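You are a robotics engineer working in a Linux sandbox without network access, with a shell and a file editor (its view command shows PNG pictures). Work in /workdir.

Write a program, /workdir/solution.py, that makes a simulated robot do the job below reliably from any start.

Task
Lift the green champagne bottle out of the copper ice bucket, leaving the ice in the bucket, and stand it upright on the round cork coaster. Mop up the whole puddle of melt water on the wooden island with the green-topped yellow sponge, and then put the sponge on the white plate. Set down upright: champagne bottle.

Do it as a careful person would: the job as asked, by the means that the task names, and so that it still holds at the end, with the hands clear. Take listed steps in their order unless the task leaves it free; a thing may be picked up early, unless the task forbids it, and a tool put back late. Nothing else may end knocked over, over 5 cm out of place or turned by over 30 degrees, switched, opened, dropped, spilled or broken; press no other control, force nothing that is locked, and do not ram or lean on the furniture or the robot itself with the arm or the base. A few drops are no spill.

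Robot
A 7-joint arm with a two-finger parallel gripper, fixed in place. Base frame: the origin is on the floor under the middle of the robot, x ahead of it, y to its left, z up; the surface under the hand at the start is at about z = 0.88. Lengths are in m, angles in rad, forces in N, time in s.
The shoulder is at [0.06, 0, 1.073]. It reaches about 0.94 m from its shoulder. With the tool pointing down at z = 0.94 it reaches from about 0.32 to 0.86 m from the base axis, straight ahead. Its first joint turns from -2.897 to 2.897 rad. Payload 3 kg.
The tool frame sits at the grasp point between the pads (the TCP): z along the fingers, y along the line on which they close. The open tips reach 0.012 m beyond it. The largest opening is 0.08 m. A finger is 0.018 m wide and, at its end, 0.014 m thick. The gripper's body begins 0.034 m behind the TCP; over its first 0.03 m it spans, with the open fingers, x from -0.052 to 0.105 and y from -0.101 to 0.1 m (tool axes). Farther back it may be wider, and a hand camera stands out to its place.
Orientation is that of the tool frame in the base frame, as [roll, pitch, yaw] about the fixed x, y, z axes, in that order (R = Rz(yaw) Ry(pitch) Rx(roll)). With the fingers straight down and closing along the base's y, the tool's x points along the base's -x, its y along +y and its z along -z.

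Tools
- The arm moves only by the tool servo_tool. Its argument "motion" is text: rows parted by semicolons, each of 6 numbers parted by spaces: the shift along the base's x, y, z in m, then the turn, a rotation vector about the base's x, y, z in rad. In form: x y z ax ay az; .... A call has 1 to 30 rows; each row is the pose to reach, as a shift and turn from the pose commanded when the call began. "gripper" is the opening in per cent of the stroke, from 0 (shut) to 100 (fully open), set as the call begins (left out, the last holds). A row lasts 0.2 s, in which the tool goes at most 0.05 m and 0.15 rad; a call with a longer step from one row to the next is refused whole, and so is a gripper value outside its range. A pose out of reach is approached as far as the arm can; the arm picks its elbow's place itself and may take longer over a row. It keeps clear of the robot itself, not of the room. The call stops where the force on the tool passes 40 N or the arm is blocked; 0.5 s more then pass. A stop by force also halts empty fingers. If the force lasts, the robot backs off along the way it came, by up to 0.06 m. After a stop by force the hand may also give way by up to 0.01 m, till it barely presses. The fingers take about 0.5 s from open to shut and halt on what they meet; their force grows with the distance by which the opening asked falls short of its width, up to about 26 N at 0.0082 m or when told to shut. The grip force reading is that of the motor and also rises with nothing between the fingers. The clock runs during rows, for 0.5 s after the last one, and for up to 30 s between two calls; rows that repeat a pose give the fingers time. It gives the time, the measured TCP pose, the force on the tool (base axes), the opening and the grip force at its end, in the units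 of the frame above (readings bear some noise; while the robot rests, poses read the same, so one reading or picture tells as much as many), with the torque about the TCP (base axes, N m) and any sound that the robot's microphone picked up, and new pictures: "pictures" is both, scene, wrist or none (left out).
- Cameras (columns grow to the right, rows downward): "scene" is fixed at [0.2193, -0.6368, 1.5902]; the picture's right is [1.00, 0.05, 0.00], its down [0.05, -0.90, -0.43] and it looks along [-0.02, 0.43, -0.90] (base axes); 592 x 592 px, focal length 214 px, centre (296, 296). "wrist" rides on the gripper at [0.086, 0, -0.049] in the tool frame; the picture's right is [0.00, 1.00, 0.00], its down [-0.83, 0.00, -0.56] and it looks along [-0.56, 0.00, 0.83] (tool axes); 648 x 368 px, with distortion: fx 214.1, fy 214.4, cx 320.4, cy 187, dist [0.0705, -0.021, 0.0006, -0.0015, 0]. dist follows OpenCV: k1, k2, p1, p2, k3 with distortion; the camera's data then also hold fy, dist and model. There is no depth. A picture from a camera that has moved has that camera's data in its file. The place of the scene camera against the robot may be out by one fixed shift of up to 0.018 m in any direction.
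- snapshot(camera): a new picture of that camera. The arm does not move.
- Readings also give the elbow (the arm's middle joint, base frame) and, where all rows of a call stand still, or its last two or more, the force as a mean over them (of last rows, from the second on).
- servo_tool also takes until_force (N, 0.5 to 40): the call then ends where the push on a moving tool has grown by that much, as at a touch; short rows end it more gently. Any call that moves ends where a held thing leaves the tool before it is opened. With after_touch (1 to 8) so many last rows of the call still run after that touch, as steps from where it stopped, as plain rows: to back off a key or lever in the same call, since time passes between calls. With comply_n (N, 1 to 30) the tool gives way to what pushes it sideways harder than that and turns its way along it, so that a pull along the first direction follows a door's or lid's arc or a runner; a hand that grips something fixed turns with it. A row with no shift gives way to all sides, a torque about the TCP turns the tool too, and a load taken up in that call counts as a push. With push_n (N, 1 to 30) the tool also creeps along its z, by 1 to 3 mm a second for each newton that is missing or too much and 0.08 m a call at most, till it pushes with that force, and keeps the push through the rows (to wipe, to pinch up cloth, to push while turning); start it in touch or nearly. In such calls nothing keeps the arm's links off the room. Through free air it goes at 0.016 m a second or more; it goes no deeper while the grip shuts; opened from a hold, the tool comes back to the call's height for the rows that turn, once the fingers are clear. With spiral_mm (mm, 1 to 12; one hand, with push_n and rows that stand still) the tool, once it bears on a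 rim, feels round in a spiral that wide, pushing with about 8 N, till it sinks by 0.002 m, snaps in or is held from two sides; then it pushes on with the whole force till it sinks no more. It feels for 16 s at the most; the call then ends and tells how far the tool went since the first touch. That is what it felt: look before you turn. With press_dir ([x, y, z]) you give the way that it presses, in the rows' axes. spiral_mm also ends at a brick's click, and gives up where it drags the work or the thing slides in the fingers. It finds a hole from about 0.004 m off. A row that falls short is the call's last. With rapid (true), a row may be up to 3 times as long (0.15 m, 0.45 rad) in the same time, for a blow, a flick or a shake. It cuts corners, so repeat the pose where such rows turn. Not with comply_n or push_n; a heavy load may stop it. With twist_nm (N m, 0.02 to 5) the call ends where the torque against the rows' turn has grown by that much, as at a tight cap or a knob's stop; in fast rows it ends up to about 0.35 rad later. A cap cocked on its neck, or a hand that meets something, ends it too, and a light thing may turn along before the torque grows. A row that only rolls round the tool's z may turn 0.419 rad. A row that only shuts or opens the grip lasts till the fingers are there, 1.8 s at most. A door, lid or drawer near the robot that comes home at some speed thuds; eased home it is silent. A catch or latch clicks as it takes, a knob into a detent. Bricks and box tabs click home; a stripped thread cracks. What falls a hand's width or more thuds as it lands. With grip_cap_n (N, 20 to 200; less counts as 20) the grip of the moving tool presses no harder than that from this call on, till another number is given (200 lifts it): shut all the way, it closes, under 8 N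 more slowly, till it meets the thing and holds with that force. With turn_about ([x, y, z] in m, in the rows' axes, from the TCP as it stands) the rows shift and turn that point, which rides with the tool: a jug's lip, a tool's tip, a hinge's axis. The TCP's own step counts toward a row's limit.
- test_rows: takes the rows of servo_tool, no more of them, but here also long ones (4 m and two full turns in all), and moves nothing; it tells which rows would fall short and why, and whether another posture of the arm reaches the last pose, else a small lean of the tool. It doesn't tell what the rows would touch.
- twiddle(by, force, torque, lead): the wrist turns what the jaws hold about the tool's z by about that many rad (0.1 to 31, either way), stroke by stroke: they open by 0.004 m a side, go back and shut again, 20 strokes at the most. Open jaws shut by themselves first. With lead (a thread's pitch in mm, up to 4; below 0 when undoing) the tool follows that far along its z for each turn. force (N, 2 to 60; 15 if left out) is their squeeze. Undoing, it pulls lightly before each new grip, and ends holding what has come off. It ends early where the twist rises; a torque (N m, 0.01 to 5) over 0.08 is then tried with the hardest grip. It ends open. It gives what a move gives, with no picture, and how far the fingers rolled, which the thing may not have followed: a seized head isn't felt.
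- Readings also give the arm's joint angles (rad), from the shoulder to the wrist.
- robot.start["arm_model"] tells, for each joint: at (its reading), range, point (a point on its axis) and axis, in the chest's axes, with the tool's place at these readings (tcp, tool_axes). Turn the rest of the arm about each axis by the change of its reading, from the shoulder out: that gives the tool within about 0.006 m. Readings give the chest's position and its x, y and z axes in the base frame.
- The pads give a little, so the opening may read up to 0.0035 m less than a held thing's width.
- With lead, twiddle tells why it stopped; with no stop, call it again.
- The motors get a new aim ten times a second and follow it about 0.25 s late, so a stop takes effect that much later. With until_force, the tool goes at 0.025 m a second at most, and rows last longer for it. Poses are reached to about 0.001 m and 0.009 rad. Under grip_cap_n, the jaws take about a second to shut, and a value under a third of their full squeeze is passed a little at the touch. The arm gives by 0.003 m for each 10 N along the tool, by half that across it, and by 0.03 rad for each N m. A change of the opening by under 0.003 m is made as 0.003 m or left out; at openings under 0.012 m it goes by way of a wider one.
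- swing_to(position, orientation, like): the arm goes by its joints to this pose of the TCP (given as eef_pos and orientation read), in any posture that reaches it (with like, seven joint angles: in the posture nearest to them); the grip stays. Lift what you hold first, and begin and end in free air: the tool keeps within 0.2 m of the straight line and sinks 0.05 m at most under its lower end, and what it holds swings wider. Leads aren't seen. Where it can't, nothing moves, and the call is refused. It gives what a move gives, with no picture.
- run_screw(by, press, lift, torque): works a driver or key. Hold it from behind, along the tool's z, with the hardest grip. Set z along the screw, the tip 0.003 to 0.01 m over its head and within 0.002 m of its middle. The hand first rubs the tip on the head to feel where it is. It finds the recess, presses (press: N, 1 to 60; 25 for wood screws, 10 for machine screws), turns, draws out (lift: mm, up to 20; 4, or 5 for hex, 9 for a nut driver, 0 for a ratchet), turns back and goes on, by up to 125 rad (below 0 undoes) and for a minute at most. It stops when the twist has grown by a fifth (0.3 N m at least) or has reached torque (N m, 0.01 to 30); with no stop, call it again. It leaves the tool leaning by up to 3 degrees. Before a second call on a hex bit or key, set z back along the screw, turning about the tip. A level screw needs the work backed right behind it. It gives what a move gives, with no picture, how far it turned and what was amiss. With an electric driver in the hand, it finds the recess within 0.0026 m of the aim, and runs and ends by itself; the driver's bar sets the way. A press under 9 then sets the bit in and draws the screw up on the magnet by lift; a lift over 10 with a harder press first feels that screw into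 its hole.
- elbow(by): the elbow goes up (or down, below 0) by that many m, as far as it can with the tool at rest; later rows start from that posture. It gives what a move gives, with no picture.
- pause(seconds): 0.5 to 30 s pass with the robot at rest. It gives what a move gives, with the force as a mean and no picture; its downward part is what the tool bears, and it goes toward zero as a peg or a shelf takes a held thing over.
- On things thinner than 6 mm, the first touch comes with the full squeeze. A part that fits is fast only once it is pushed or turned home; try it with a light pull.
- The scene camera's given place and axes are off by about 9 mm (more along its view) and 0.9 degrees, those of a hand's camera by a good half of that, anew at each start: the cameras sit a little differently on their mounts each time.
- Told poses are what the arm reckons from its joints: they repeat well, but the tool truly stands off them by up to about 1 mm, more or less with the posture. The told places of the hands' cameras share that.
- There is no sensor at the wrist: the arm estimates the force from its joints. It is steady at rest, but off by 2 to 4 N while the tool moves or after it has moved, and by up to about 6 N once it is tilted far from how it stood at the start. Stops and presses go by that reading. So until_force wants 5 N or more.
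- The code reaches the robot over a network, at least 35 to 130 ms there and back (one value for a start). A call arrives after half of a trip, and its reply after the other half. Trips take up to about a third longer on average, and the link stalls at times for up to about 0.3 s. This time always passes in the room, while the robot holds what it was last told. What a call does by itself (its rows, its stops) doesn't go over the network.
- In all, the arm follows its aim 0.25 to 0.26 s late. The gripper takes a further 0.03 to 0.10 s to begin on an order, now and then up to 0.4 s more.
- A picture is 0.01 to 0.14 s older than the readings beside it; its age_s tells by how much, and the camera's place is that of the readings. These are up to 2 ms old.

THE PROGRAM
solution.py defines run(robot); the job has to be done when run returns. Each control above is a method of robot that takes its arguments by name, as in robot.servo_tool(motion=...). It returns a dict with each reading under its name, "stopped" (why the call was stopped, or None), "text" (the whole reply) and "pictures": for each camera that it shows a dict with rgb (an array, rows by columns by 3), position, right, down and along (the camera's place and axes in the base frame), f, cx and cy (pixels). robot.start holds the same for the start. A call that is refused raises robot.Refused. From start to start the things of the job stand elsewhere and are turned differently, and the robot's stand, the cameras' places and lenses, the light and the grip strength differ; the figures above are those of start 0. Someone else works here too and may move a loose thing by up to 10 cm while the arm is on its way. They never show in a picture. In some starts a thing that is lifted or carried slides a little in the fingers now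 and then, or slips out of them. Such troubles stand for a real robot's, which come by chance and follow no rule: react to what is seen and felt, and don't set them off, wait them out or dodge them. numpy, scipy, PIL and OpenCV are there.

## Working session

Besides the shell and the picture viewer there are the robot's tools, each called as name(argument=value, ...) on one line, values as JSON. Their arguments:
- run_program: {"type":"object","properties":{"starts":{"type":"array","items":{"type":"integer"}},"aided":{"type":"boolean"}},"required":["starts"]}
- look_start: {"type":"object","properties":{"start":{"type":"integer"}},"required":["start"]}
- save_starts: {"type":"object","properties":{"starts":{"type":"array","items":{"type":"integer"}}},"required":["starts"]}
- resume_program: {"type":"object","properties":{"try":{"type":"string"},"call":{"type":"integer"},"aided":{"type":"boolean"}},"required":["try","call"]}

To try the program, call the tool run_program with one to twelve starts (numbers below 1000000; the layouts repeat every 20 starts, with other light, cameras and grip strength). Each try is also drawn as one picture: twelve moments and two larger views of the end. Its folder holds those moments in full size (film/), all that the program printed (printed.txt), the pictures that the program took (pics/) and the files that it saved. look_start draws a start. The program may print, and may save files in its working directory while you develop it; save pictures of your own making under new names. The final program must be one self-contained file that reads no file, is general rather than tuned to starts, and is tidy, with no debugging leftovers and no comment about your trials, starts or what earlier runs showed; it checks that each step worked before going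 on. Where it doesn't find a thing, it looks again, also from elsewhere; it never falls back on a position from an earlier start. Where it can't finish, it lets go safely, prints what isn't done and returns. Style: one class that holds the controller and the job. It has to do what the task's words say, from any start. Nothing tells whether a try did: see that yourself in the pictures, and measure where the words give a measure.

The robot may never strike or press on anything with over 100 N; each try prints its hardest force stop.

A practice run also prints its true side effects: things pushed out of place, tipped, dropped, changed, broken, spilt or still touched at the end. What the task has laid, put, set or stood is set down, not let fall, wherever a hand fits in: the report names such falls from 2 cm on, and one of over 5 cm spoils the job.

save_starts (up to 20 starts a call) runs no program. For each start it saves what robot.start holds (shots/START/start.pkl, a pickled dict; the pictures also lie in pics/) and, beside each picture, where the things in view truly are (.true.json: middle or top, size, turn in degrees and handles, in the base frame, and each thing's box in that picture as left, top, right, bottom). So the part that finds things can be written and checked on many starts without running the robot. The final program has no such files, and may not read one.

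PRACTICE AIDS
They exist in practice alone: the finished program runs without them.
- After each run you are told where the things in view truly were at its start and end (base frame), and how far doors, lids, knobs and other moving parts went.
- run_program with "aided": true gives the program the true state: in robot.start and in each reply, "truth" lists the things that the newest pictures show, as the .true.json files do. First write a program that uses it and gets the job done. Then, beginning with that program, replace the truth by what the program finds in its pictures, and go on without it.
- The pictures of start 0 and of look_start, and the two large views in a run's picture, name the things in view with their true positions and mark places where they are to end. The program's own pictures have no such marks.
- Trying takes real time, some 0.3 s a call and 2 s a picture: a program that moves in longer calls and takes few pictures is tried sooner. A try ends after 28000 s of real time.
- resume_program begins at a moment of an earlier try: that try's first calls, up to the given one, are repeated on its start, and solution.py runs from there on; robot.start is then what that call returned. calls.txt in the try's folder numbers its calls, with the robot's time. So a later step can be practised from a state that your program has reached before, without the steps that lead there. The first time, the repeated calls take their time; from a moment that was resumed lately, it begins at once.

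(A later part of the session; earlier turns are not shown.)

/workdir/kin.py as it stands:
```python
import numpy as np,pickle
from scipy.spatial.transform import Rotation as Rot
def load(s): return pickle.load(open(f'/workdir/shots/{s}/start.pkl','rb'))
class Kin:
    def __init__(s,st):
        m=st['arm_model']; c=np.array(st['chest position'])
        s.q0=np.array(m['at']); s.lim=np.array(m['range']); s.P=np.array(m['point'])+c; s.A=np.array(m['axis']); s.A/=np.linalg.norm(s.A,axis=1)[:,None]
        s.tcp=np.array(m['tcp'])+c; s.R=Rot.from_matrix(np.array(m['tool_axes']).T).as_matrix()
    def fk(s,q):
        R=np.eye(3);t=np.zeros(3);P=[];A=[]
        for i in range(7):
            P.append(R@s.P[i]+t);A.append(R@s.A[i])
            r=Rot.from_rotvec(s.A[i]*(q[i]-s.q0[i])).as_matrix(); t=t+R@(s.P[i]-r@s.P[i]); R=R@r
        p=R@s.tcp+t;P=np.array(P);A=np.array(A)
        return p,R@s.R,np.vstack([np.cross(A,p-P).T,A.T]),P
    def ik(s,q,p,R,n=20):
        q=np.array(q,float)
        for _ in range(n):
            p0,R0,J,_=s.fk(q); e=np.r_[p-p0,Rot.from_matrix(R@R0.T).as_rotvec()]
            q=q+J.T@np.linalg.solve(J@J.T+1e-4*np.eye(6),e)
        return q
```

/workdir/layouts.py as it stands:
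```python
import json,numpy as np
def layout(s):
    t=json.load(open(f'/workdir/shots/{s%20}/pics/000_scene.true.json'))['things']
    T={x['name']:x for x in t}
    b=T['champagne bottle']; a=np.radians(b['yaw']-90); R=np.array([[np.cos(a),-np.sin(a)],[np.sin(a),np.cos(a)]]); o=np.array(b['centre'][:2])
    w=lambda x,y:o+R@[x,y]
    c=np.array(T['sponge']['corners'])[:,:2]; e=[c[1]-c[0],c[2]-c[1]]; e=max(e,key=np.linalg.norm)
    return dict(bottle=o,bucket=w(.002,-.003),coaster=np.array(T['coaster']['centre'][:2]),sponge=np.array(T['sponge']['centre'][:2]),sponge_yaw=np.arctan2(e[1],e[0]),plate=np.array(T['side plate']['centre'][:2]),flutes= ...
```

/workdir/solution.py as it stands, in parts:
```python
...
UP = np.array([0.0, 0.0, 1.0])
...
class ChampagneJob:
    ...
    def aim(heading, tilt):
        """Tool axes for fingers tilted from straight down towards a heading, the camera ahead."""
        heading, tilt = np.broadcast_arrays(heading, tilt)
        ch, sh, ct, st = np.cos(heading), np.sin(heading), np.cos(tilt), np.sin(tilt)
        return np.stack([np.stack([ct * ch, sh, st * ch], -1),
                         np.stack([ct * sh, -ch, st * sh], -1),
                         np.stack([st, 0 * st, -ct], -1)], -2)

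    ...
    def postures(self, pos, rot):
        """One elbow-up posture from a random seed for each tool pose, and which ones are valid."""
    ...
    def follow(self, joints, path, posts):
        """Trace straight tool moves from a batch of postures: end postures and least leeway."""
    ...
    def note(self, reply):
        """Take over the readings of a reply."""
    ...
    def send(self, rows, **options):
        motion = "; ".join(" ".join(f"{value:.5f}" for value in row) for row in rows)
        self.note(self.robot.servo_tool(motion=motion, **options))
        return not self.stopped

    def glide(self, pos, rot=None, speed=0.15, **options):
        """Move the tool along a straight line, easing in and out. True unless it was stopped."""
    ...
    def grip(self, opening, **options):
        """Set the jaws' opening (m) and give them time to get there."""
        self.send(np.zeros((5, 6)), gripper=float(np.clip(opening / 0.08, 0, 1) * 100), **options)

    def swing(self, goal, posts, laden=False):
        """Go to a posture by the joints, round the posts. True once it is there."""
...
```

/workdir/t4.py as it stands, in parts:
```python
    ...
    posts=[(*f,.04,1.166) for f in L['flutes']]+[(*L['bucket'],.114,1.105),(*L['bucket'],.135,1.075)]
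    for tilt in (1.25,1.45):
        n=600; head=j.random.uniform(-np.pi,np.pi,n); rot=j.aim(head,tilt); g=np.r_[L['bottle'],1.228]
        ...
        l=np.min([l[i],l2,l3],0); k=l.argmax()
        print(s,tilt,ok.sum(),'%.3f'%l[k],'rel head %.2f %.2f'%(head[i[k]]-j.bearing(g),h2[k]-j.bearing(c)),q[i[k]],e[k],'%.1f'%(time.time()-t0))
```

```bash
cd /workdir; cat > src/x_test.py <<'E'

    def run(self):
        g = np.r_[.715, -.12, 1.226]; rot = self.rot
        def bt():
            self.send(np.zeros((1, 6)), pictures='wrist'); return [(x['centre'], x['tilt']) for x in self.reply['truth'] if x['name'] in ('champagne bottle',)][0]
        for z in (1.228, 1.22, 1.212, 1.204):
            g[2] = z
            self.glide(g + .014 * rot[:, 2], rot, .03); f = self.force; self.grip(0); f0 = self.force[2]
            print('\nz', z, f, self.force, self.width, self.pos, bt())
            self.glide(self.pos + .012 * UP, rot, .01); print(self.pos, self.width, bt())
            for v in (.01, .04):
                self.send([[0, 0, min(v * j, .04), 0, 0, 0] for j in range(1, int(.04 / v) + 3)])
                self.send([[0, 0, -min(v * j, .04), 0, 0, 0] for j in range(1, int(.04 / v) + 3)])
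                print(v, self.pos, self.width, self.reply.get('heard', ''), bt())
            self.note(self.robot.pause(seconds=15)); b = bt(); print(self.pos, self.width, b)
            self.glide(self.pos - (b[0][2] - 1.12 + .002) * UP, rot, .02); self.grip(.06); g[:2] = bt()[0][:2]
E
cat src/{a_head,b_base,c_arm,x_dev,x_test,z_tail}.py > solution.py
sed -i 's/for tilt in (1.25,1.45)/for tilt in (1.57,)/; s/,q\[i\[k\]\],e\[k\],/,/' t4.py; python t4.py | tr '\n' ';'
```

```text
mast [-0.01 -0.01];0 1.57 215 0.037 rel head 4.44 4.09 0.7;1 1.57 251 0.035 rel head 1.64 1.64 0.7;2 1.57 149 0.066 rel head 1.00 1.00 0.6;3 1.57 189 0.045 rel head -0.80 -2.20 0.6;4 1.57 181 0.052 rel head 1.04 1.04 0.7;5 1.57 149 0.053 rel head 0.34 0.69 0.6;6 1.57 166 0.048 rel head -0.92 -2.32 0.6;7 1.57 242 0.049 rel head -1.26 -2.31 0.7;8 1.57 190 0.053 rel head -0.80 -2.20 0.7;9 1.57 145 0.061 rel head 0.81 0.81 0.6;10 1.57 165 0.060 rel head 1.47 1.12 1.0;11 1.57 242 0.057 rel head -1.31 -2.36 1.1;12 1.57 150 0.064 rel head 0.70 0.35 1.3;13 1.57 163 0.059 rel head 1.35 0.65 0.9;14 1.57 161 0.067 rel head 0.56 1.26 1.1;15 1.57 174 0.059 rel head 0.80 1.15 0.6;16 1.57 174 0.048 rel head 0.58 0.93 0.6;17 1.57 150 0.060 rel head 1.02 0.67 0.7;18 1.57 149 0.054 rel head 0.80 0.45 0.5;19 1.57 242 0.052 rel head -1.45 -2.50 0.7;
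```

resume_program(try="runs/006_start14", call=9, aided=true)

```text
start 14: the program crashed; ended at 19 s after 3 calls; force stops 0; side effects: champagne is still touched; picture: runs/008_start14/film.png
truly, at the start (base frame, m): champagne bottle middle [0.715, -0.12, 1.12], turned 135.0 degrees; coaster middle [0.436, 0.085, 0.883], turned 43.0 degrees; sponge middle [0.561, 0.487, 0.896]; side plate middle [0.73, 0.606, 0.89], turned 117.0 degrees; champagne flute middle [0.379, 0.258, 1.023], turned 135.0 degrees; champagne flute middle [0.407, 0.374, 1.023], turned 135.0 degrees
truly, at the end (base frame, m): coaster middle [0.436, 0.085, 0.883], turned 43.0 degrees; sponge middle [0.561, 0.487, 0.896]; side plate middle [0.73, 0.606, 0.89], turned 117.0 degrees; champagne cork middle [0.714, -0.122, 1.269], turned 134.0 degrees; foil hood middle [0.716, -0.118, 1.273], turned 134.0 degrees; wire cork cage middle [0.714, -0.122, 1.273], turned 134.0 degrees; right bucket ring handle middle [0.638, -0.03, 1.033], turned to 0.1 degrees (shut 0.0, open 150.0); copper ice bucket middle [0.718, -0.121, 0.993], turned 131.0 degrees; fringed hand towel middle [0.852, 0.084, 0.893], its own corners [[1.038, 0.04, 0.882], [1.035, 0.037, 0.886], [1.023, 0.036, 0.894], [1.024, 0.037, 0.898]], 15% lying open
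truly, parts that move: right bucket ring handle turns from 0 (shut) to 150 (open) degrees: 0.1 at the start, 0.1 to 0.1 on the way, 0.1 at the end
Traceback (most recent call last):
  File "solution.py", line 313, in run
    ChampagneJob(robot).run()
    ~~~~~~~~~~~~~~~~~~~~~~~^^
  File "solution.py", line 302, in run
    print('\nz', z, f, self.force, self.width, self.pos, bt())
                                                         ~~^^
  File "solution.py", line 298, in bt
    self.send(np.zeros((1, 6)), pictures='wrist'); return [(x['centre'], x['tilt']) for x in self.reply['truth'] if x['name'] in ('champagne bottle',)][0]
                                                          ~~~~~~~~~~~~~~~~~~~~~~~~~~~~~~~~~~~~~~~~~~~~~~~~~~~~~~~~~~~~~~~~~~~~~~~~~~~~~~~~~~~~~~~~~~~~~^^^
IndexError: list index out of range
```

```bash
cd /workdir; sed -i "s/in ('champagne bottle',)/in ('foil hood',)/; s/- 1.12 + .002/- 1.273 + .002/; s/g\[:2\] = bt()\[0\]\[:2\]/g[:2] = np.array(bt()[0][:2]) - [.003, .004]/" src/x_test.py; cat src/{a_head,b_base,c_arm,x_dev,x_test,z_tail}.py > solution.py
```

```text
(no output)
```

resume_program(try="runs/006_start14", call=9, aided=true)

```text
start 14: the program ran to its end; ended at 160 s after 64 calls; force stops 0; side effects: none; picture: runs/009_start14/film.png
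truly, at the start (base frame, m): champagne bottle middle [0.715, -0.12, 1.12], turned 135.0 degrees; coaster middle [0.436, 0.085, 0.883], turned 43.0 degrees; sponge middle [0.561, 0.487, 0.896]; side plate middle [0.73, 0.606, 0.89], turned 117.0 degrees; champagne flute middle [0.379, 0.258, 1.023], turned 135.0 degrees; champagne flute middle [0.407, 0.374, 1.023], turned 135.0 degrees
truly, at the end (base frame, m): champagne bottle middle [0.715, -0.125, 1.12], turned 129.0 degrees; coaster middle [0.436, 0.085, 0.883], turned 43.0 degrees; sponge middle [0.561, 0.487, 0.896]; wire cage loop middle [0.703, -0.11, 1.268], turned to 0.0 degrees (shut 0.0, open 1080.0); champagne cork middle [0.715, -0.125, 1.268], turned 129.0 degrees; foil hood middle [0.718, -0.121, 1.273], turned 129.0 degrees; wire cork cage middle [0.715, -0.125, 1.273], turned 129.0 degrees; right bucket ring handle middle [0.638, -0.03, 1.033], turned to 0.1 degrees (shut 0.0, open 150.0); copper ice bucket middle [0.718, -0.121, 0.993], turned 131.0 degrees; fringed hand towel middle [0.852, 0.084, 0.893], its own corners [[1.038, 0.04, 0.882], [1.035, 0.037, 0.886], [1.023, 0.036, 0.894], [1.024, 0.037, 0.898]], 15% lying open
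truly, parts that move: right bucket ring handle turns from 0 (shut) to 150 (open) degrees: 0.1 at the start, 0.1 to 0.1 on the way, 0.1 at the end; wire cage loop turns from 0 (shut) to 1080 (open) degrees: 0 at the start, 0 to 0 on the way, 0 at the end

z 1.228 [ 0.1 -3.1  0. ] [ 0.2 -1.8  1.6] 0.026 [ 0.7233 -0.1086  1.2282] ([0.716, -0.118, 1.273], 0)
[ 0.7242 -0.1092  1.2394] 0.026 ([0.717, -0.119, 1.284], 0)
0.01 [ 0.7238 -0.1091  1.2394] 0.0242  ([0.716, -0.12, 1.278], 1)
0.04 [ 0.7236 -0.1087  1.2391] 0.0242  ([0.716, -0.12, 1.278], 1)
[ 0.7236 -0.1088  1.2392] 0.0242 ([0.716, -0.12, 1.278], 1)

z 1.22 [-0.7 -2.8 -0.9] [ 0.6 -2.1 -0.5] 0.0276 [ 0.7226 -0.1098  1.2191] ([0.716, -0.119, 1.273], 0)
[ 0.7235 -0.1107  1.2301] 0.0276 ([0.716, -0.121, 1.284], 1)
0.01 [ 0.7226 -0.1102  1.2318] 0.0248  ([0.715, -0.12, 1.273], 0)
0.04 [ 0.7227 -0.1103  1.2341] 0.0242  ([0.715, -0.121, 1.273], 1)
[ 0.7226 -0.1102  1.234 ] 0.0242 ([0.715, -0.121, 1.273], 0)

z 1.212 [ 0.  -1.9  0.4] [ 1.  -0.6  1.6] 0.0304 [ 0.7217 -0.1122  1.2073] ([0.715, -0.121, 1.273], 0)
[ 0.7218 -0.113   1.2181] 0.0304 ([0.715, -0.123, 1.284], 1)
0.01 [ 0.7214 -0.1124  1.2185] 0.0301  ([0.715, -0.122, 1.284], 1)
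0.04 [ 0.722  -0.1129  1.2179] 0.0295  ([0.715, -0.123, 1.276], 1)
[ 0.7218 -0.1125  1.2193] 0.0276 ([0.715, -0.122, 1.273], 1)

z 1.204 [ 0.  -2.3 -0.3] [ 0.5 -2.  -0.3] 0.0316 [ 0.7224 -0.1124  1.2022] ([0.716, -0.121, 1.273], 0)
[ 0.7227 -0.1123  1.2135] 0.0313 ([0.717, -0.122, 1.284], 1)
0.01 [ 0.7232 -0.113   1.2136] 0.0313  ([0.717, -0.122, 1.284], 1)
0.04 [ 0.723  -0.1124  1.2134] 0.0304  ([0.716, -0.123, 1.276], 1)
[ 0.7225 -0.1132  1.214 ] 0.0288 ([0.716, -0.122, 1.273], 0)
```

```bash
cd /workdir; cat > src/x_test.py <<'E'

    def run(self):
        T = {x['name']: x for x in self.robot.start['truth']}
        b = T['champagne bottle']; a = np.radians(b['yaw'] - 90); R = np.array([[np.cos(a), -np.sin(a)], [np.sin(a), np.cos(a)]]); o = np.array(b['centre'][:2])
        w = lambda x, y: o + R @ [x, y]
        posts = [(*w(*f), .04, 1.166) for f in ((.031, .505), (.132, .567))] + [(*o, .117, 1.105), (*o, .135, 1.075)]
        bot = lambda p, z: [(*p[:2], .045, z + .19), (*p[:2], .026, z + .325)]
        def bt():
            self.send(np.zeros((1, 6)), pictures='wrist'); return round(self.pos[2] - [x['centre'][2] for x in self.reply['truth'] if x['name'] in ('foil hood',)][0] + .303, 3)
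        tilt, z = 1.57, 1.214
        if self.pos[2] < 1.34: self.glide(np.r_[self.pos[:2], 1.345])
        rot = self.aim(np.full(200, a + .16), tilt); g = np.r_[o, z] + .014 * rot[0, :, 2]
        q, ok = self.postures(g, rot); q = q[ok]; rot = rot[0]
        pre, l = self.follow(q, [(g - .1 * rot[:, 2], rot)], posts)
        k = l.argmax()
        if l[k] < .02 or not self.swing(pre[k], posts + bot(o, .97)): return print('no way')
        bt(); g[:2] = [x['centre'][:2] for x in self.reply['truth'] if x['name'] == 'champagne bottle'][0] + .014 * rot[:2, 2]
        self.glide(g, rot, .05); self.grip(0); print(self.reply['grasp_force'], self.width, bt())
        self.glide(g + .035 * UP, rot, .015); print(self.width, bt())
        for v in (.02, .02, .04, .04, .08, .08, .15):
            self.glide(g + .135 * UP, rot, v); print(v, self.width, self.reply.get('heard', ''), end=' ')
            self.glide(g + .035 * UP, rot, v); print(self.width, self.reply.get('heard', ''), bt(), end=' | ')
E
cat src/{a_head,b_base,c_arm,x_dev,x_test,z_tail}.py > solution.py
```

```text
(no output)
```

run_program(starts=[14,2,9,17,18], aided=true)

```text
start 14: the program ran to its end; ended at 78 s after 32 calls; force stops 0; side effects: champagne is still touched; champagne foil is still touched; picture: runs/010_start14/film.png
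truly, at the start (base frame, m): champagne bottle middle [0.715, -0.12, 1.12], turned 135.0 degrees; coaster middle [0.436, 0.085, 0.883], turned 43.0 degrees; sponge middle [0.561, 0.487, 0.896]; side plate middle [0.73, 0.606, 0.89], turned 117.0 degrees; champagne flute middle [0.379, 0.258, 1.023], turned 135.0 degrees; champagne flute middle [0.407, 0.374, 1.023], turned 135.0 degrees
truly, at the end (base frame, m): coaster middle [0.436, 0.085, 0.883], turned 43.0 degrees; sponge middle [0.561, 0.487, 0.896]; side plate middle [0.73, 0.606, 0.89], turned 117.0 degrees; foil hood middle [0.716, -0.119, 1.288], turned 129.0 degrees; right bucket ring handle middle [0.638, -0.03, 1.033], turned to 0.1 degrees (shut 0.0, open 150.0); copper ice bucket middle [0.718, -0.121, 0.993], turned 131.0 degrees; fringed hand towel middle [0.852, 0.084, 0.893], its own corners [[1.038, 0.04, 0.882], [1.035, 0.037, 0.886], [1.023, 0.036, 0.894], [1.024, 0.037, 0.898]], 15% lying open
truly, parts that move: right bucket ring handle turns from 0 (shut) to 150 (open) degrees: 0.1 at the start, 0.1 to 0.1 on the way, 0.1 at the end; left bucket ring handle turns from 0 (shut) to 150 (open) degrees: -0.1 at the start, -0.1 to -0.1 on the way, -0.1 at the end; wire cage stem turns from 0 (shut) to 90 (open) degrees: -0 at the start, -0 to -0 on the way, 0 at the end; wire cage loop turns from 0 (shut) to 1080 (open) degrees: 0 at the start, 0 to 0 on the way, 0 at the end
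22.2 0.0291 0.244
0.0264 0.261
0.02 0.0242  0.0242  0.264 | 0.02 0.0242  0.0242  0.264 | 0.04 0.0242  0.0242  0.264 | 0.04 0.0242  0.0242  0.265 | 0.08 0.0242  0.0242  0.264 | 0.08 0.0242  0.0242  0.264 | 0.15 0.0242  0.0242  0.264 |

start 2: the program ran to its end; ended at 81 s after 33 calls; force stops 0; side effects: harm booked: foil torn (champagne, law fizz: 0 to 1); champagne is still touched; champagne cage is still touched; champagne foil is still touched; picture: runs/010_start2/film.png
truly, at the start (base frame, m): champagne bottle middle [0.64, 0.37, 1.12], turned -180.0 degrees; coaster middle [0.373, 0.317, 0.883], turned 128.0 degrees; sponge middle [0.267, 0.678, 0.896]; side plate middle [0.172, 0.896, 0.89], turned 79.0 degrees; champagne flute middle [0.073, 0.502, 1.023], turned -180.0 degrees; champagne flute middle [0.135, 0.401, 1.023], turned -180.0 degrees
truly, at the end (base frame, m): champagne bottle middle [0.64, 0.362, 1.124], turned 175.0 degrees; coaster middle [0.373, 0.317, 0.883], turned 128.0 degrees; sponge middle [0.267, 0.678, 0.896]; side plate middle [0.172, 0.896, 0.89], turned 79.0 degrees; foil hood middle [0.64, 0.373, 1.281], turned 176.0 degrees; right bucket ring handle middle [0.522, 0.38, 1.033], turned to 0.1 degrees (shut 0.0, open 150.0); copper ice bucket middle [0.643, 0.372, 0.993], turned 176.0 degrees; ice cube middle [0.651, 0.391, 0.948], turned -84.0 degrees; ice cube middle [0.578, 0.361, 0.948], turned -79.0 degrees; ice cube middle [0.601, 0.329, 0.948], turned -79.0 degrees; ice cube middle [0.706, 0.374, 0.949], turned -145.0 degrees; ice cube middle [0.656, 0.432, 0.937], turned 170.0 degrees; ice cube middle [0.696, 0.41, 0.937], turned 35.0 degrees; ice cube middle [0.641, 0.31, 0.936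], turned -171.0 degrees; ice cube middle [0.624, 0.388, 0.905], turned -143.0 degrees; ice cube middle [0.646, 0.421, 0.901], turned 132.0 degrees
truly, parts that move: right bucket ring handle turns from 0 (shut) to 150 (open) degrees: 0.1 at the start, 0.1 to 0.1 on the way, 0.1 at the end; left bucket ring handle turns from 0 (shut) to 150 (open) degrees: -0.1 at the start, -0.1 to -0.1 on the way, -0.1 at the end
34.1 0.0293 0.244
0.0246 0.273
0.02 0.0246  0.0246  0.273 | 0.02 0.0246  0.0246  0.271 | 0.04 0.023  0.023  0.271 | 0.04 0.023  0.023  0.272 | 0.08 0.0218  0.0199  0.271 | 0.08 0.0199  0.0199  0.271 | 0.15 0.0199  0.0199  0.271 |

start 9: the program ran to its end; ended at 79 s after 31 calls; force stops 0; side effects: champagne is still touched; champagne foil is still touched; picture: runs/010_start9/film.png
truly, at the start (base frame, m): champagne bottle middle [0.42, -0.59, 1.12], turned 90.0 degrees; coaster middle [0.439, -0.309, 0.883], turned -174.0 degrees; sponge middle [0.672, 0.082, 0.896]; side plate middle [0.946, -0.137, 0.89], turned 56.0 degrees; champagne flute middle [0.552, -0.023, 1.023], turned 90.0 degrees; champagne flute middle [0.451, -0.085, 1.023], turned 90.0 degrees
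truly, at the end (base frame, m): champagne bottle middle [0.415, -0.591, 1.135], turned 84.0 degrees; coaster middle [0.439, -0.309, 0.883], turned -174.0 degrees; sponge middle [0.672, 0.082, 0.896]; side plate middle [0.946, -0.137, 0.89], turned 56.0 degrees; foil hood middle [0.42, -0.591, 1.288], turned 84.0 degrees; right bucket ring handle middle [0.43, -0.472, 1.033], turned to 0.1 degrees (shut 0.0, open 150.0); copper ice bucket middle [0.422, -0.593, 0.993], turned 86.0 degrees; ice cube middle [0.41, -0.528, 0.948], turned -169.0 degrees; fringed hand towel middle [0.662, -0.543, 0.893], its own corners [[0.763, -0.706, 0.882], [0.758, -0.706, 0.886], [0.749, -0.698, 0.894], [0.75, -0.698, 0.898]], 15% lying open
truly, parts that move: right bucket ring handle turns from 0 (shut) to 150 (open) degrees: 0.1 at the start, 0.1 to 0.1 on the way, 0.1 at the end; left bucket ring handle turns from 0 (shut) to 150 (open) degrees: -0.1 at the start, -0.1 to -0.1 on the way, -0.1 at the end
21.1 0.0292 0.244
0.0292 0.244
0.02 0.024  0.024  0.264 | 0.02 0.024  0.024  0.264 | 0.04 0.024  0.024  0.264 | 0.04 0.024  0.024  0.264 | 0.08 0.024  0.024  0.264 | 0.08 0.024  0.024  0.264 | 0.15 0.024  0.024  0.264 |

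start 17: the program ran to its end; ended at 78 s after 31 calls; force stops 0; side effects: champagne is still touched; champagne foil is still touched; picture: runs/010_start17/film.png
truly, at the start (base frame, m): champagne bottle middle [0.64, 0.42, 1.12], turned 180.0 degrees; coaster middle [0.417, 0.366, 0.883], turned -34.0 degrees; sponge middle [0.368, 0.743, 0.896]; side plate middle [0.154, 0.883, 0.89], turned 48.0 degrees; champagne flute middle [0.136, 0.451, 1.023], turned 180.0 degrees; champagne flute middle [0.074, 0.552, 1.023], turned 180.0 degrees
truly, at the end (base frame, m): champagne bottle middle [0.64, 0.418, 1.135], turned 175.0 degrees; coaster middle [0.417, 0.366, 0.883], turned -34.0 degrees; sponge middle [0.368, 0.743, 0.896]; side plate middle [0.154, 0.883, 0.89], turned 48.0 degrees; foil hood middle [0.64, 0.42, 1.288], turned 175.0 degrees; right bucket ring handle middle [0.522, 0.43, 1.033], turned to 0.1 degrees (shut 0.0, open 150.0); left bucket ring handle middle [0.765, 0.413, 1.033], turned to -0.1 degrees (shut 0.0, open 150.0); copper ice bucket middle [0.644, 0.422, 0.993], turned 176.0 degrees; fringed hand towel middle [0.593, 0.661, 0.893], its own corners [[0.756, 0.762, 0.882], [0.756, 0.758, 0.886], [0.748, 0.748, 0.894], [0.749, 0.75, 0.898]], 15% lying open
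truly, parts that move: right bucket ring handle turns from 0 (shut) to 150 (open) degrees: 0.1 at the start, 0.1 to 0.1 on the way, 0.1 at the end; foil cutter jaw turns from 0 (shut) to 22 (open) degrees: -0 at the start, -0 to -0 on the way, -0 at the end; left bucket ring handle turns from 0 (shut) to 150 (open) degrees: -0.1 at the start, -0.1 to -0.1 on the way, -0.1 at the end; wire cage loop turns from 0 (shut) to 1080 (open) degrees: 0 at the start, 0 to 0 on the way, 0 at the end
26.8 0.029 0.245
0.0275 0.254
0.02 0.024  0.024  0.264 | 0.02 0.024  0.024  0.264 | 0.04 0.024  0.024  0.263 | 0.04 0.024  0.024  0.264 | 0.08 0.024  0.024  0.264 | 0.08 0.024  0.024  0.264 | 0.15 0.024  0.024  0.264 |

start 18: the program ran to its end; ended at 83 s after 33 calls; force stops 0; side effects: champagne is still touched; champagne foil is still touched; picture: runs/010_start18/film.png
truly, at the start (base frame, m): champagne bottle middle [0.64, 0.37, 1.12], turned -180.0 degrees; coaster middle [0.412, 0.375, 0.883], turned 108.0 degrees; sponge middle [0.008, 0.735, 0.896]; side plate middle [0.236, 0.885, 0.89], turned -171.0 degrees; champagne flute middle [0.073, 0.502, 1.023], turned -180.0 degrees; champagne flute middle [0.135, 0.401, 1.023], turned -180.0 degrees
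truly, at the end (base frame, m): champagne bottle middle [0.64, 0.369, 1.135], turned 174.0 degrees; coaster middle [0.412, 0.375, 0.883], turned 108.0 degrees; sponge middle [0.008, 0.735, 0.896]; side plate middle [0.236, 0.885, 0.89], turned -171.0 degrees; foil hood middle [0.64, 0.371, 1.288], turned 174.0 degrees; right bucket ring handle middle [0.522, 0.38, 1.033], turned to 0.1 degrees (shut 0.0, open 150.0); copper ice bucket middle [0.643, 0.372, 0.993], turned 176.0 degrees; ice cube middle [0.651, 0.39, 0.948], turned -84.0 degrees; ice cube middle [0.601, 0.328, 0.948], turned -79.0 degrees; ice cube middle [0.707, 0.374, 0.949], turned -145.0 degrees; ice cube middle [0.696, 0.41, 0.937], turned 35.0 degrees; ice cube middle [0.641, 0.31, 0.936], turned -171.0 degrees; fringed hand towel middle [0.593, 0.612, 0.893], its own corners [[0.756, 0.713, 0.882], [0.756, 0.708, 0.886], [0.748, 0.699, 0.894], [0.748, 0.7, 0.898]], 15% lying open
truly, parts that move: foil cutter jaw turns from 0 (shut) to 22 (open) degrees: -0 at the start, -0 to -0 on the way, -0 at the end; right bucket ring handle turns from 0 (shut) to 150 (open) degrees: 0.1 at the start, 0.1 to 0.1 on the way, 0.1 at the end; left bucket ring handle turns from 0 (shut) to 150 (open) degrees: -0.1 at the start, -0.1 to -0.1 on the way, -0.1 at the end
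25.7 0.029 0.245
0.0269 0.256
0.02 0.0242  0.0242  0.264 | 0.02 0.0242  0.0242  0.264 | 0.04 0.0242  0.0242  0.264 | 0.04 0.0242  0.0242  0.264 | 0.08 0.0242  0.0242  0.264 | 0.08 0.0242  0.0242  0.263 | 0.15 0.0242  0.0242  0.264 |
```

```bash
cd /workdir; for s in 2 17; do grep -v 'swing' runs/010_start$s/trace.txt | sed "s/{'mean force.*//; s/cpu=[0-9]* //; s/send<//; s/<run//g; s/q=\[[^]]*\]//" | tr -d , | sed -n '3,12p'; grep -n heard runs/010_start$s/trace.txt | sed 's/cpu.*\]  //'; python - <<E
import pickle,glob
for f in sorted(glob.glob('runs/010_start$s/r*.pkl'))[1:6]:
    r=pickle.load(open(f,'rb')); print(f[-7:-4],r['orientation'],[(x['centre'],x['tilt'],x['yaw']) for x in r['truth'] if x['name'] in('foil hood','champagne bottle')])
E
done
```

```text
  [7] t=13.5 bt p=[0.6537 0.2848 1.2143] F=[2.3 0.6 1.1] T=[-0.34 0.09 0.44] w=0.08 g=0.2   
  [8] t=16.6 glide p=[0.6381 0.384 1.2136] F=[3.0 -1.0 -1.0] T=[-0.23 -0.05 0.56] w=0.08 g=0.0   
  [9] t=18.6 grip p=[0.6378 0.3845 1.2138] F=[3.3 -0.7 0.4] T=[-0.31 0.02 0.59] w=0.0293 g=34.1   
  [10] t=19.4 bt p=[0.6379 0.3845 1.2138] F=[3.3 -0.7 0.3] T=[-0.31 0.02 0.56] w=0.0293 g=33.6   
  [11] t=22.8 glide p=[0.6381 0.3834 1.2455] F=[3.8 -2.1 -15.9] T=[0.09 0.22 0.55] w=0.0246 g=33.9   
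  [12] t=23.5 bt p=[0.6381 0.3834 1.2457] F=[3.9 -2.2 -15.9] T=[0.08 0.22 0.56] w=0.0246 g=33.8   
  [13] t=29.7 glide p=[0.6377 0.3841 1.3514] F=[1.2 -0.4 -17.3] T=[0.17 0.21 0.31] w=0.0246 g=34.1   
  [14] t=35.9 glide p=[0.6381 0.3837 1.249] F=[2.5 -1.3 -15.9] T=[-0.1 0.07 0.57] w=0.0246 g=33.9   
  [15] t=36.6 bt p=[0.638 0.3838 1.249] F=[2.5 -1.2 -16.0] T=[-0.07 0.07 0.57] w=0.0246 g=33.8   
  [16] t=42.6 glide p=[0.6378 0.3841 1.3492] F=[2.1 -1.0 -16.7] T=[0.01 0.14 0.51] w=0.0246 g=34.4   
19:  [18] t=49.5 {'mean force': [3.25, -0.88, -15.43], 'heard': 'pop'}
007 [-1.255, -1.571, -0.159] [([0.64, 0.37, 1.12], 0, -180.0), ([0.639, 0.376, 1.273], 0, -180.0)]
010 [-1.545, -1.571, 0.141] [([0.64, 0.369, 1.12], 0, 179.0), ([0.639, 0.374, 1.273], 0, 179.0)]
012 [-0.244, -1.567, -1.167] [([0.64, 0.368, 1.123], 0, 175.0), ([0.64, 0.373, 1.276], 0, 175.0)]
015 [-1.234, -1.571, -0.178] [([0.64, 0.367, 1.126], 1, 175.0), ([0.64, 0.374, 1.279], 0, 175.0)]
018 [-0.372, -1.571, -1.04] [([0.642, 0.363, 1.126], 2, 175.0), ([0.64, 0.373, 1.281], 1, 176.0)]
  [6] t=13.0 glide p=[0.6381 0.4339 1.2144] F=[0.4 2.2 -2.1] T=[-0.28 0.25 0.06] w=0.08 g=0.0   
  [7] t=15.0 grip p=[0.638 0.4342 1.2147] F=[1.1 3.5 0.0] T=[-0.45 0.28 0.07] w=0.029 g=26.8   
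  [8] t=15.9 bt p=[0.638 0.4341 1.2147] F=[1.0 3.5 0.1] T=[-0.47 0.29 0.04] w=0.029 g=27.1   
  [9] t=19.2 glide p=[0.6379 0.4336 1.2476] F=[-0.3 1.4 -18.4] T=[0.06 0.32 -0.07] w=0.0275 g=26.9   
  [10] t=20.0 bt p=[0.6384 0.4338 1.2477] F=[-0.2 2.3 -18.4] T=[-0.06 0.4 -0.1] w=0.0267 g=27.2   
  [11] t=26.2 glide p=[0.6372 0.4338 1.3487] F=[0.3 3.3 -18.4] T=[0.05 0.3 0.03] w=0.024 g=26.9   
  [12] t=32.1 glide p=[0.6382 0.4341 1.2501] F=[0.0 4.0 -16.3] T=[-0.25 0.24 -0.08] w=0.024 g=26.9   
  [13] t=32.9 bt p=[0.6381 0.4341 1.2501] F=[0.1 3.9 -16.2] T=[-0.27 0.24 -0.07] w=0.024 g=26.7   
  [14] t=38.8 glide p=[0.6379 0.4333 1.3482] F=[0.5 2.4 -18.7] T=[0.11 0.34 -0.12] w=0.024 g=27.0   
  [15] t=44.8 glide p=[0.6378 0.4338 1.2493] F=[0.1 2.1 -15.3] T=[-0.26 0.36 0.08] w=0.024 g=26.7   
005 [-2.243, -1.569, 0.831] [([0.64, 0.42, 1.12], 0, 180.0), ([0.639, 0.425, 1.273], 0, 180.0)]
008 [-2.44, -1.565, 1.028] [([0.64, 0.419, 1.12], 0, 178.0), ([0.639, 0.423, 1.273], 0, 178.0)]
010 [0.523, -1.562, -1.938] [([0.641, 0.42, 1.144], 1, 174.0), ([0.64, 0.421, 1.297], 1, 174.0)]
013 [3.119, -1.565, 1.752] [([0.641, 0.418, 1.136], 1, 174.0), ([0.64, 0.421, 1.289], 1, 174.0)]
016 [0.819, -1.571, -2.23] [([0.64, 0.419, 1.135], 1, 174.0), ([0.64, 0.42, 1.288], 1, 174.0)]
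```

```bash
cd /workdir; cp src/x_test.py src/x_test_full.py; cat > src/x_test.py <<'E'

    def run(self):
        rot = self.rot; g = self.pos - .014 * rot[:, 2]
        def bt():
            self.send(np.zeros((1, 6)), pictures='wrist'); c = np.array([x['centre'] for x in self.reply['truth'] if x['name'] in ('foil hood',)][0]); return c - .0055 * rot[:, 2] - .303 * UP
        for d, z in ((0, 1.222), (.007, 1.222), (-.005, 1.222), (.016, 1.214)):
            g[2] = z
            self.glide(g + d * rot[:, 2], rot, .03); self.grip(0); f0 = self.force[2]
            print('\nd', d, self.reply['grasp_force'], self.width)
            for i in range(6):
                self.send([[0, 0, .0005 * j, 0, 0, 0] for j in (1, 2, 3, 4)])
                print(round(self.pos[2], 4), round(self.force[2] - f0, 1), self.width, self.reply.get('heard', ''), self.stopped or '', end='| ')
            b = bt(); print(b[2].round(3))
            self.glide(self.pos - (b[2] - .97 + .004) * UP, rot, .02)
            for i in range(4):
                self.send([[0, 0, -.0005 * j, 0, 0, 0] for j in (1, 2, 3, 4)])
                print(round(self.pos[2], 4), round(self.force[2] - f0, 1), self.width, self.reply.get('heard', ''), (self.stopped or '')[:10], end='| ')
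                if self.force[2] - f0 > 27: break
            self.grip(.06); g[:2] = bt()[:2]
E
cat src/{a_head,b_base,c_arm,x_dev,x_test,z_tail}.py > solution.py; grep -n grip runs/010_start9/trace.txt | cut -c1-40
```

```text
8:  [7] t=15.4 cpu=2 send<grip<run p=[0.
```

resume_program(try="runs/010_start2", call=8, aided=true)

```text
start 2: the program ran to its end; ended at 109 s after 64 calls; force stops 0; side effects: none; picture: runs/011_start2/film.png
truly, at the start (base frame, m): champagne bottle middle [0.64, 0.37, 1.12], turned -180.0 degrees; coaster middle [0.373, 0.317, 0.883], turned 128.0 degrees; sponge middle [0.267, 0.678, 0.896]; side plate middle [0.172, 0.896, 0.89], turned 79.0 degrees; champagne flute middle [0.073, 0.502, 1.023], turned -180.0 degrees; champagne flute middle [0.135, 0.401, 1.023], turned -180.0 degrees
truly, at the end (base frame, m): champagne bottle middle [0.641, 0.374, 1.12], turned 179.0 degrees; coaster middle [0.373, 0.317, 0.883], turned 128.0 degrees; sponge middle [0.267, 0.678, 0.896]; side plate middle [0.172, 0.896, 0.89], turned 79.0 degrees; foil hood middle [0.64, 0.38, 1.273], turned 179.0 degrees; right bucket ring handle middle [0.522, 0.38, 1.033], turned to 0.1 degrees (shut 0.0, open 150.0); copper ice bucket middle [0.643, 0.372, 0.993], turned 176.0 degrees; ice cube middle [0.578, 0.361, 0.948], turned -79.0 degrees; ice cube middle [0.601, 0.329, 0.948], turned -79.0 degrees; ice cube middle [0.655, 0.432, 0.937], turned 170.0 degrees; ice cube middle [0.696, 0.41, 0.937], turned 35.0 degrees; ice cube middle [0.641, 0.31, 0.936], turned -170.0 degrees; ice cube middle [0.624, 0.388, 0.905], turned -143.0 degrees; ice cube middle [0.646, 0.421, 0.901], turned 132.0 degrees; fringed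 hand towel middle [0.593, 0.612, 0.893], its own corners [[0.756, 0.713, 0.882], [0.756, 0.708, 0.886], [0.748, 0.699, 0.894], [0.748, 0.7, 0.898]], 15% lying open
truly, parts that move: right bucket ring handle turns from 0 (shut) to 150 (open) degrees: 0.1 at the start, 0.1 to 0.1 on the way, 0.1 at the end

d 0 34.1 0.0351
1.2222 -8.5 0.0351  | 1.2227 -17.2 0.0351  | 1.2252 -15.2 0.0351  | 1.2272 -17.5 0.0351  | 1.2297 -16.8 0.0351  | 1.2314 -16.0 0.0351  | 0.979
1.2221 1.1 0.0351  | 1.2221 5.0 0.0351  | 1.2221 9.3 0.0351  | 1.2222 17.0 0.0351  | 
d 0.007 33.8 0.0359
1.2131 -7.4 0.0359  | 1.2135 -15.8 0.0359  | 1.2158 -15.0 0.0359  | 1.2205 -15.5 0.0359  | 1.2219 -16.3 0.0359  | 1.2241 -14.9 0.0359  | 0.981
1.2131 8.0 0.0359  | 1.2131 12.3 0.0359  | 1.2132 16.7 0.0359  | 1.2132 20.8 0.0359  | 
d -0.005 34.2 0.0367
1.2102 -5.6 0.0367  | 1.211 -12.0 0.0367  | 1.2139 -14.7 0.0367  | 1.2157 -16.2 0.0367  | 1.2198 -16.8 0.0367  | 1.2223 -14.0 0.0367  | 0.981
1.2101 7.0 0.0367  | 1.2101 11.2 0.0367  | 1.21 14.8 0.0367  | 1.21 19.0 0.0367  | 
d 0.016 34.4 0.0316
1.2032 -7.4 0.0316  | 1.204 -15.4 0.0316  | 1.206 -16.1 0.0316  | 1.2077 -16.1 0.0316  | 1.2106 -16.1 0.0316  | 1.212 -17.5 0.0316  | 0.979
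1.2033 -0.2 0.0316  | 1.2032 4.8 0.0316  | 1.2032 8.8 0.0316  | 1.2032 11.0 0.0316  |
```

resume_program(try="runs/010_start9", call=6, aided=true)

```text
start 9: the program ran to its end; ended at 108 s after 64 calls; force stops 0; side effects: none; picture: runs/012_start9/film.png
truly, at the start (base frame, m): champagne bottle middle [0.42, -0.59, 1.12], turned 90.0 degrees; coaster middle [0.439, -0.309, 0.883], turned -174.0 degrees; sponge middle [0.672, 0.082, 0.896]; side plate middle [0.946, -0.137, 0.89], turned 56.0 degrees; champagne flute middle [0.552, -0.023, 1.023], turned 90.0 degrees; champagne flute middle [0.451, -0.085, 1.023], turned 90.0 degrees
truly, at the end (base frame, m): champagne bottle middle [0.422, -0.594, 1.12], turned 84.0 degrees; coaster middle [0.439, -0.309, 0.883], turned -174.0 degrees; sponge middle [0.672, 0.082, 0.896]; side plate middle [0.946, -0.137, 0.89], turned 56.0 degrees; foil hood middle [0.427, -0.593, 1.273], turned 84.0 degrees; right bucket ring handle middle [0.43, -0.472, 1.033], turned to 0.1 degrees (shut 0.0, open 150.0); copper ice bucket middle [0.422, -0.593, 0.993], turned 86.0 degrees; ice cube middle [0.411, -0.528, 0.948], turned -168.0 degrees; fringed hand towel middle [0.662, -0.543, 0.893], its own corners [[0.763, -0.706, 0.882], [0.758, -0.706, 0.886], [0.749, -0.698, 0.894], [0.75, -0.698, 0.898]], 15% lying open
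truly, parts that move: right bucket ring handle turns from 0 (shut) to 150 (open) degrees: 0.1 at the start, 0.1 to 0.1 on the way, 0.1 at the end

d 0 21.0 0.035
1.2226 -7.6 0.035  | 1.2243 -10.7 0.0345  | 1.2253 -14.1 0.034  | 1.2277 -13.9 0.0337  | 1.2296 -13.1 0.0335  | 1.2316 -12.6 0.0332  | 0.97
1.2315 8.6 0.0332  | 1.2314 12.6 0.0332  | 1.2311 16.1 0.0332  | 1.2304 18.1 0.0333  | 
d 0.007 20.7 0.0355
1.2137 -7.3 0.0355  | 1.2142 -12.8 0.0355  | 1.2172 -14.1 0.035  | 1.221 -12.1 0.0347  | 1.2233 -12.6 0.0343  | 1.2247 -13.2 0.0342  | 0.97
1.2246 4.7 0.034  | 1.2248 8.8 0.034  | 1.2248 10.7 0.034  | 1.2244 14.7 0.0342  | 
d -0.005 21.4 0.0359
1.2113 -3.8 0.0359  | 1.2115 -12.9 0.0359  | 1.2146 -13.1 0.0355  | 1.2169 -11.9 0.0352  | 1.2192 -12.0 0.0348  | 1.2199 -12.0 0.0348  | 0.97
1.2199 8.4 0.0348  | 1.2197 12.4 0.0348  | 1.2196 17.2 0.0348  | 1.2186 18.4 0.035  | 
d 0.016 20.4 0.0304
1.2058 -3.8 0.0304  | 1.2061 -12.9 0.0304  | 1.2081 -15.9 0.0304  | 1.2104 -15.8 0.0304  | 1.2131 -15.9 0.0304  | 1.2145 -15.4 0.0304  | 0.978
1.2058 -1.8 0.0304  | 1.206 4.7 0.0304  | 1.2059 9.0 0.0304  | 1.2059 14.1 0.0304  |
```

```bash
cd /workdir; cat > src/x_test.py <<'E'

    def run(self):
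        rot = self.rot; g = self.pos - .014 * rot[:, 2]
        def bt():
            self.send(np.zeros((1, 6)), pictures='wrist'); c = np.array([x['centre'] for x in self.reply['truth'] if x['name'] in ('foil hood',)][0]); return c - .0055 * rot[:, 2] - .303 * UP
        strong = g[1] > 0
        for d, z in ((0, 1.222), (.016, 1.204), (.016, 1.195))[0 if strong else 1:]:
            g[2] = z
            self.glide(g + d * rot[:, 2], rot, .03); self.glide(g + d * rot[:, 2], rot, .03); self.grip(0); f0 = self.force[2]
            print('\nd', d, z, self.reply['grasp_force'], self.width)
            for i in range(24):
                self.send([[0, 0, (.002 if i < 12 else -.002) * j, 0, 0, 0] for j in (1, 2, 3, 4, 5)])
                print(round(self.pos[2], 3), round(self.force[2] - f0), self.width, self.reply.get('heard', ''), self.stopped or '', end='|')
                if i > 12 and self.force[2] - f0 > -8: break
            b = bt(); print((self.pos[2] - b[2]).round(3))
            self.grip(.06); g[:2] = bt()[:2]
E
cat src/{a_head,b_base,c_arm,x_dev,x_test,z_tail}.py > solution.py
```

```text
(no output)
```

resume_program(try="runs/010_start2", call=8, aided=true)

```text
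start 2: the program ran to its end; ended at 163 s after 90 calls; force stops 0; side effects: none; picture: runs/013_start2/film.png
truly, at the start (base frame, m): champagne bottle middle [0.64, 0.37, 1.12], turned -180.0 degrees; coaster middle [0.373, 0.317, 0.883], turned 128.0 degrees; sponge middle [0.267, 0.678, 0.896]; side plate middle [0.172, 0.896, 0.89], turned 79.0 degrees; champagne flute middle [0.073, 0.502, 1.023], turned -180.0 degrees; champagne flute middle [0.135, 0.401, 1.023], turned -180.0 degrees
truly, at the end (base frame, m): champagne bottle middle [0.639, 0.376, 1.12], turned 174.0 degrees; coaster middle [0.373, 0.317, 0.883], turned 128.0 degrees; sponge middle [0.267, 0.678, 0.896]; side plate middle [0.172, 0.896, 0.89], turned 79.0 degrees; foil hood middle [0.639, 0.381, 1.273], turned 174.0 degrees; right bucket ring handle middle [0.522, 0.38, 1.033], turned to 0.1 degrees (shut 0.0, open 150.0); copper ice bucket middle [0.643, 0.372, 0.993], turned 176.0 degrees; ice cube middle [0.579, 0.365, 0.948], turned -75.0 degrees; ice cube middle [0.596, 0.332, 0.948], turned -70.0 degrees; ice cube middle [0.655, 0.435, 0.937], turned 171.0 degrees; ice cube middle [0.696, 0.41, 0.937], turned 35.0 degrees; ice cube middle [0.641, 0.31, 0.936], turned -170.0 degrees; ice cube middle [0.624, 0.388, 0.905], turned -143.0 degrees; fringed hand towel middle [0.593, 0.612, 0.893], its own corners [[0.756, 0.713, 0.882], [0.756, 0.708, 0.886], [0.748, 0.699, 0.894], [0.748, 0.7, 0.898]], 15% lying open
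truly, parts that move: right bucket ring handle turns from 0 (shut) to 150 (open) degrees: 0.1 at the start, 0.1 to 0.1 on the way, 0.1 at the end; left bucket ring handle turns from 0 (shut) to 150 (open) degrees: -0.1 at the start, -0.1 to -0.1 on the way, -0.1 at the end

d 0 1.222 34.2 0.0347
1.233 1 0.0335  |1.242 -15 0.0335  |1.252 -16 0.0335  |1.262 -14 0.0335  |1.273 -17 0.0335  |1.283 -17 0.0335  |1.292 -15 0.0335  |1.302 -16 0.0335  |1.312 -14 0.0335  |1.322 -16 0.0335  |1.332 -15 0.0335  |1.342 -15 0.0335  |1.332 -15 0.0335  |1.322 -15 0.0335  |1.312 -16 0.0335  |1.303 -15 0.0335  |1.292 -15 0.0335  |1.282 -14 0.0335  |1.273 -16 0.0335  |1.263 -15 0.0335  |1.253 -15 0.0335  |1.243 -15 0.0335  |1.233 -14 0.0335  |1.233 12 0.0335  |0.263

d 0.016 1.204 33.7 0.0308
1.214 -20 0.0308  |1.224 -18 0.0316  |1.234 -19 0.03  |1.243 -20 0.0296  |1.254 -17 0.0293  |1.263 -19 0.0289  |1.273 -19 0.0289  |1.284 -18 0.0289  |1.294 -20 0.0289  |1.303 -18 0.0289  |1.314 -19 0.0289  |1.323 -18 0.0289  |1.314 -20 0.0289  |1.304 -18 0.0289  |1.294 -18 0.0289  |1.284 -19 0.0289  |1.274 -19 0.0289  |1.264 -18 0.0289  |1.254 -19 0.0289  |1.244 -21 0.0289  |1.234 -17 0.0289  |1.224 -19 0.0289  |1.214 -20 0.0289  |1.213 6 0.0289  |0.243

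d 0.016 1.195 33.7 0.0331
1.204 -18 0.0331  |1.214 -18 0.0324  |1.225 -20 0.0324  |1.234 -18 0.0324  |1.245 -18 0.0324  |1.255 -19 0.0324  |1.265 -19 0.0324  |1.274 -19 0.0324  |1.285 -17 0.0324  |1.294 -16 0.0324  |1.305 -17 0.0324  |1.315 -16 0.0324  |1.304 -16 0.0324  |1.294 -18 0.0324  |1.285 -17 0.0324  |1.274 -16 0.0324  |1.264 -18 0.0324  |1.255 -17 0.0324  |1.245 -18 0.0324  |1.235 -18 0.0324  |1.224 -16 0.0324  |1.214 -16 0.0324  |1.205 -16 0.0324  |1.197 -8 0.0324  |0.226
```

resume_program(try="runs/010_start9", call=6, aided=true)

```text
start 9: the program ran to its end; ended at 103 s after 57 calls; force stops 0; side effects: harm booked: foil torn (champagne, law fizz: 0 to 1); picture: runs/014_start9/film.png
truly, at the start (base frame, m): champagne bottle middle [0.42, -0.59, 1.12], turned 90.0 degrees; coaster middle [0.439, -0.309, 0.883], turned -174.0 degrees; sponge middle [0.672, 0.082, 0.896]; side plate middle [0.946, -0.137, 0.89], turned 56.0 degrees; champagne flute middle [0.552, -0.023, 1.023], turned 90.0 degrees; champagne flute middle [0.451, -0.085, 1.023], turned 90.0 degrees
truly, at the end (base frame, m): champagne bottle middle [0.423, -0.593, 1.12], turned 84.0 degrees; coaster middle [0.439, -0.309, 0.883], turned -174.0 degrees; sponge middle [0.672, 0.082, 0.896]; side plate middle [0.946, -0.137, 0.89], turned 56.0 degrees; foil hood middle [0.428, -0.593, 1.274], turned 79.0 degrees; right bucket ring handle middle [0.43, -0.472, 1.033], turned to 0.1 degrees (shut 0.0, open 150.0); copper ice bucket middle [0.422, -0.593, 0.993], turned 86.0 degrees; fringed hand towel middle [0.662, -0.543, 0.893], its own corners [[0.763, -0.706, 0.882], [0.758, -0.706, 0.886], [0.749, -0.698, 0.894], [0.75, -0.698, 0.898]],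 15% lying open
truly, parts that move: right bucket ring handle turns from 0 (shut) to 150 (open) degrees: 0.1 at the start, 0.1 to 0.1 on the way, 0.1 at the end; left bucket ring handle turns from 0 (shut) to 150 (open) degrees: -0.1 at the start, -0.1 to -0.1 on the way, -0.1 at the end

d 0.016 1.204 21.4 0.0315
1.213 -16 0.0315  |1.224 -16 0.0299  |1.233 -15 0.0287  |1.243 -16 0.0262  |1.254 -15 0.0236 pop |1.26 -16 0.0231  |1.271 -18 0.0231  |1.281 -17 0.0231  |1.291 -17 0.023  |1.301 -16 0.023  |1.311 -17 0.023  |1.321 -16 0.023  |1.311 -14 0.023  |1.301 -16 0.023  |1.291 -16 0.023  |1.281 -17 0.023  |1.271 -15 0.023  |1.261 -14 0.023  |1.251 -15 0.023  |1.24 -17 0.023  |1.237 4 0.023  |0.265

d 0.016 1.195 20.5 0.0333
1.202 -15 0.0328  |1.214 -17 0.0326  |1.225 -17 0.0326  |1.234 -17 0.0326  |1.244 -17 0.0326  |1.255 -16 0.0326  |1.264 -16 0.0326  |1.274 -17 0.0326  |1.284 -16 0.0326  |1.294 -16 0.0326  |1.304 -16 0.0326  |1.314 -17 0.0326  |1.305 -16 0.0326  |1.294 -15 0.0326  |1.284 -16 0.0326  |1.274 -15 0.0326  |1.264 -16 0.0326  |1.254 -15 0.0326  |1.244 -17 0.0326  |1.234 -16 0.0326  |1.225 -16 0.0326  |1.214 -16 0.0326  |1.204 -15 0.0326  |1.196 -6 0.0326  |0.224
```

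```bash
cd /workdir; sed -e 's/tilt, z = 1.57, 1.214/tilt, z = 1.57, 1.194/; s/\.014 \* rot/.016 * rot/g; s/for v in (.02, .02, .04, .04, .08, .08, .15)/for v in (.02, .04, .08, .15, .2)/' src/x_test_full.py > src/x_test.py; cat src/{a_head,b_base,c_arm,x_dev,x_test,z_tail}.py > solution.py
```

```text
(no output)
```

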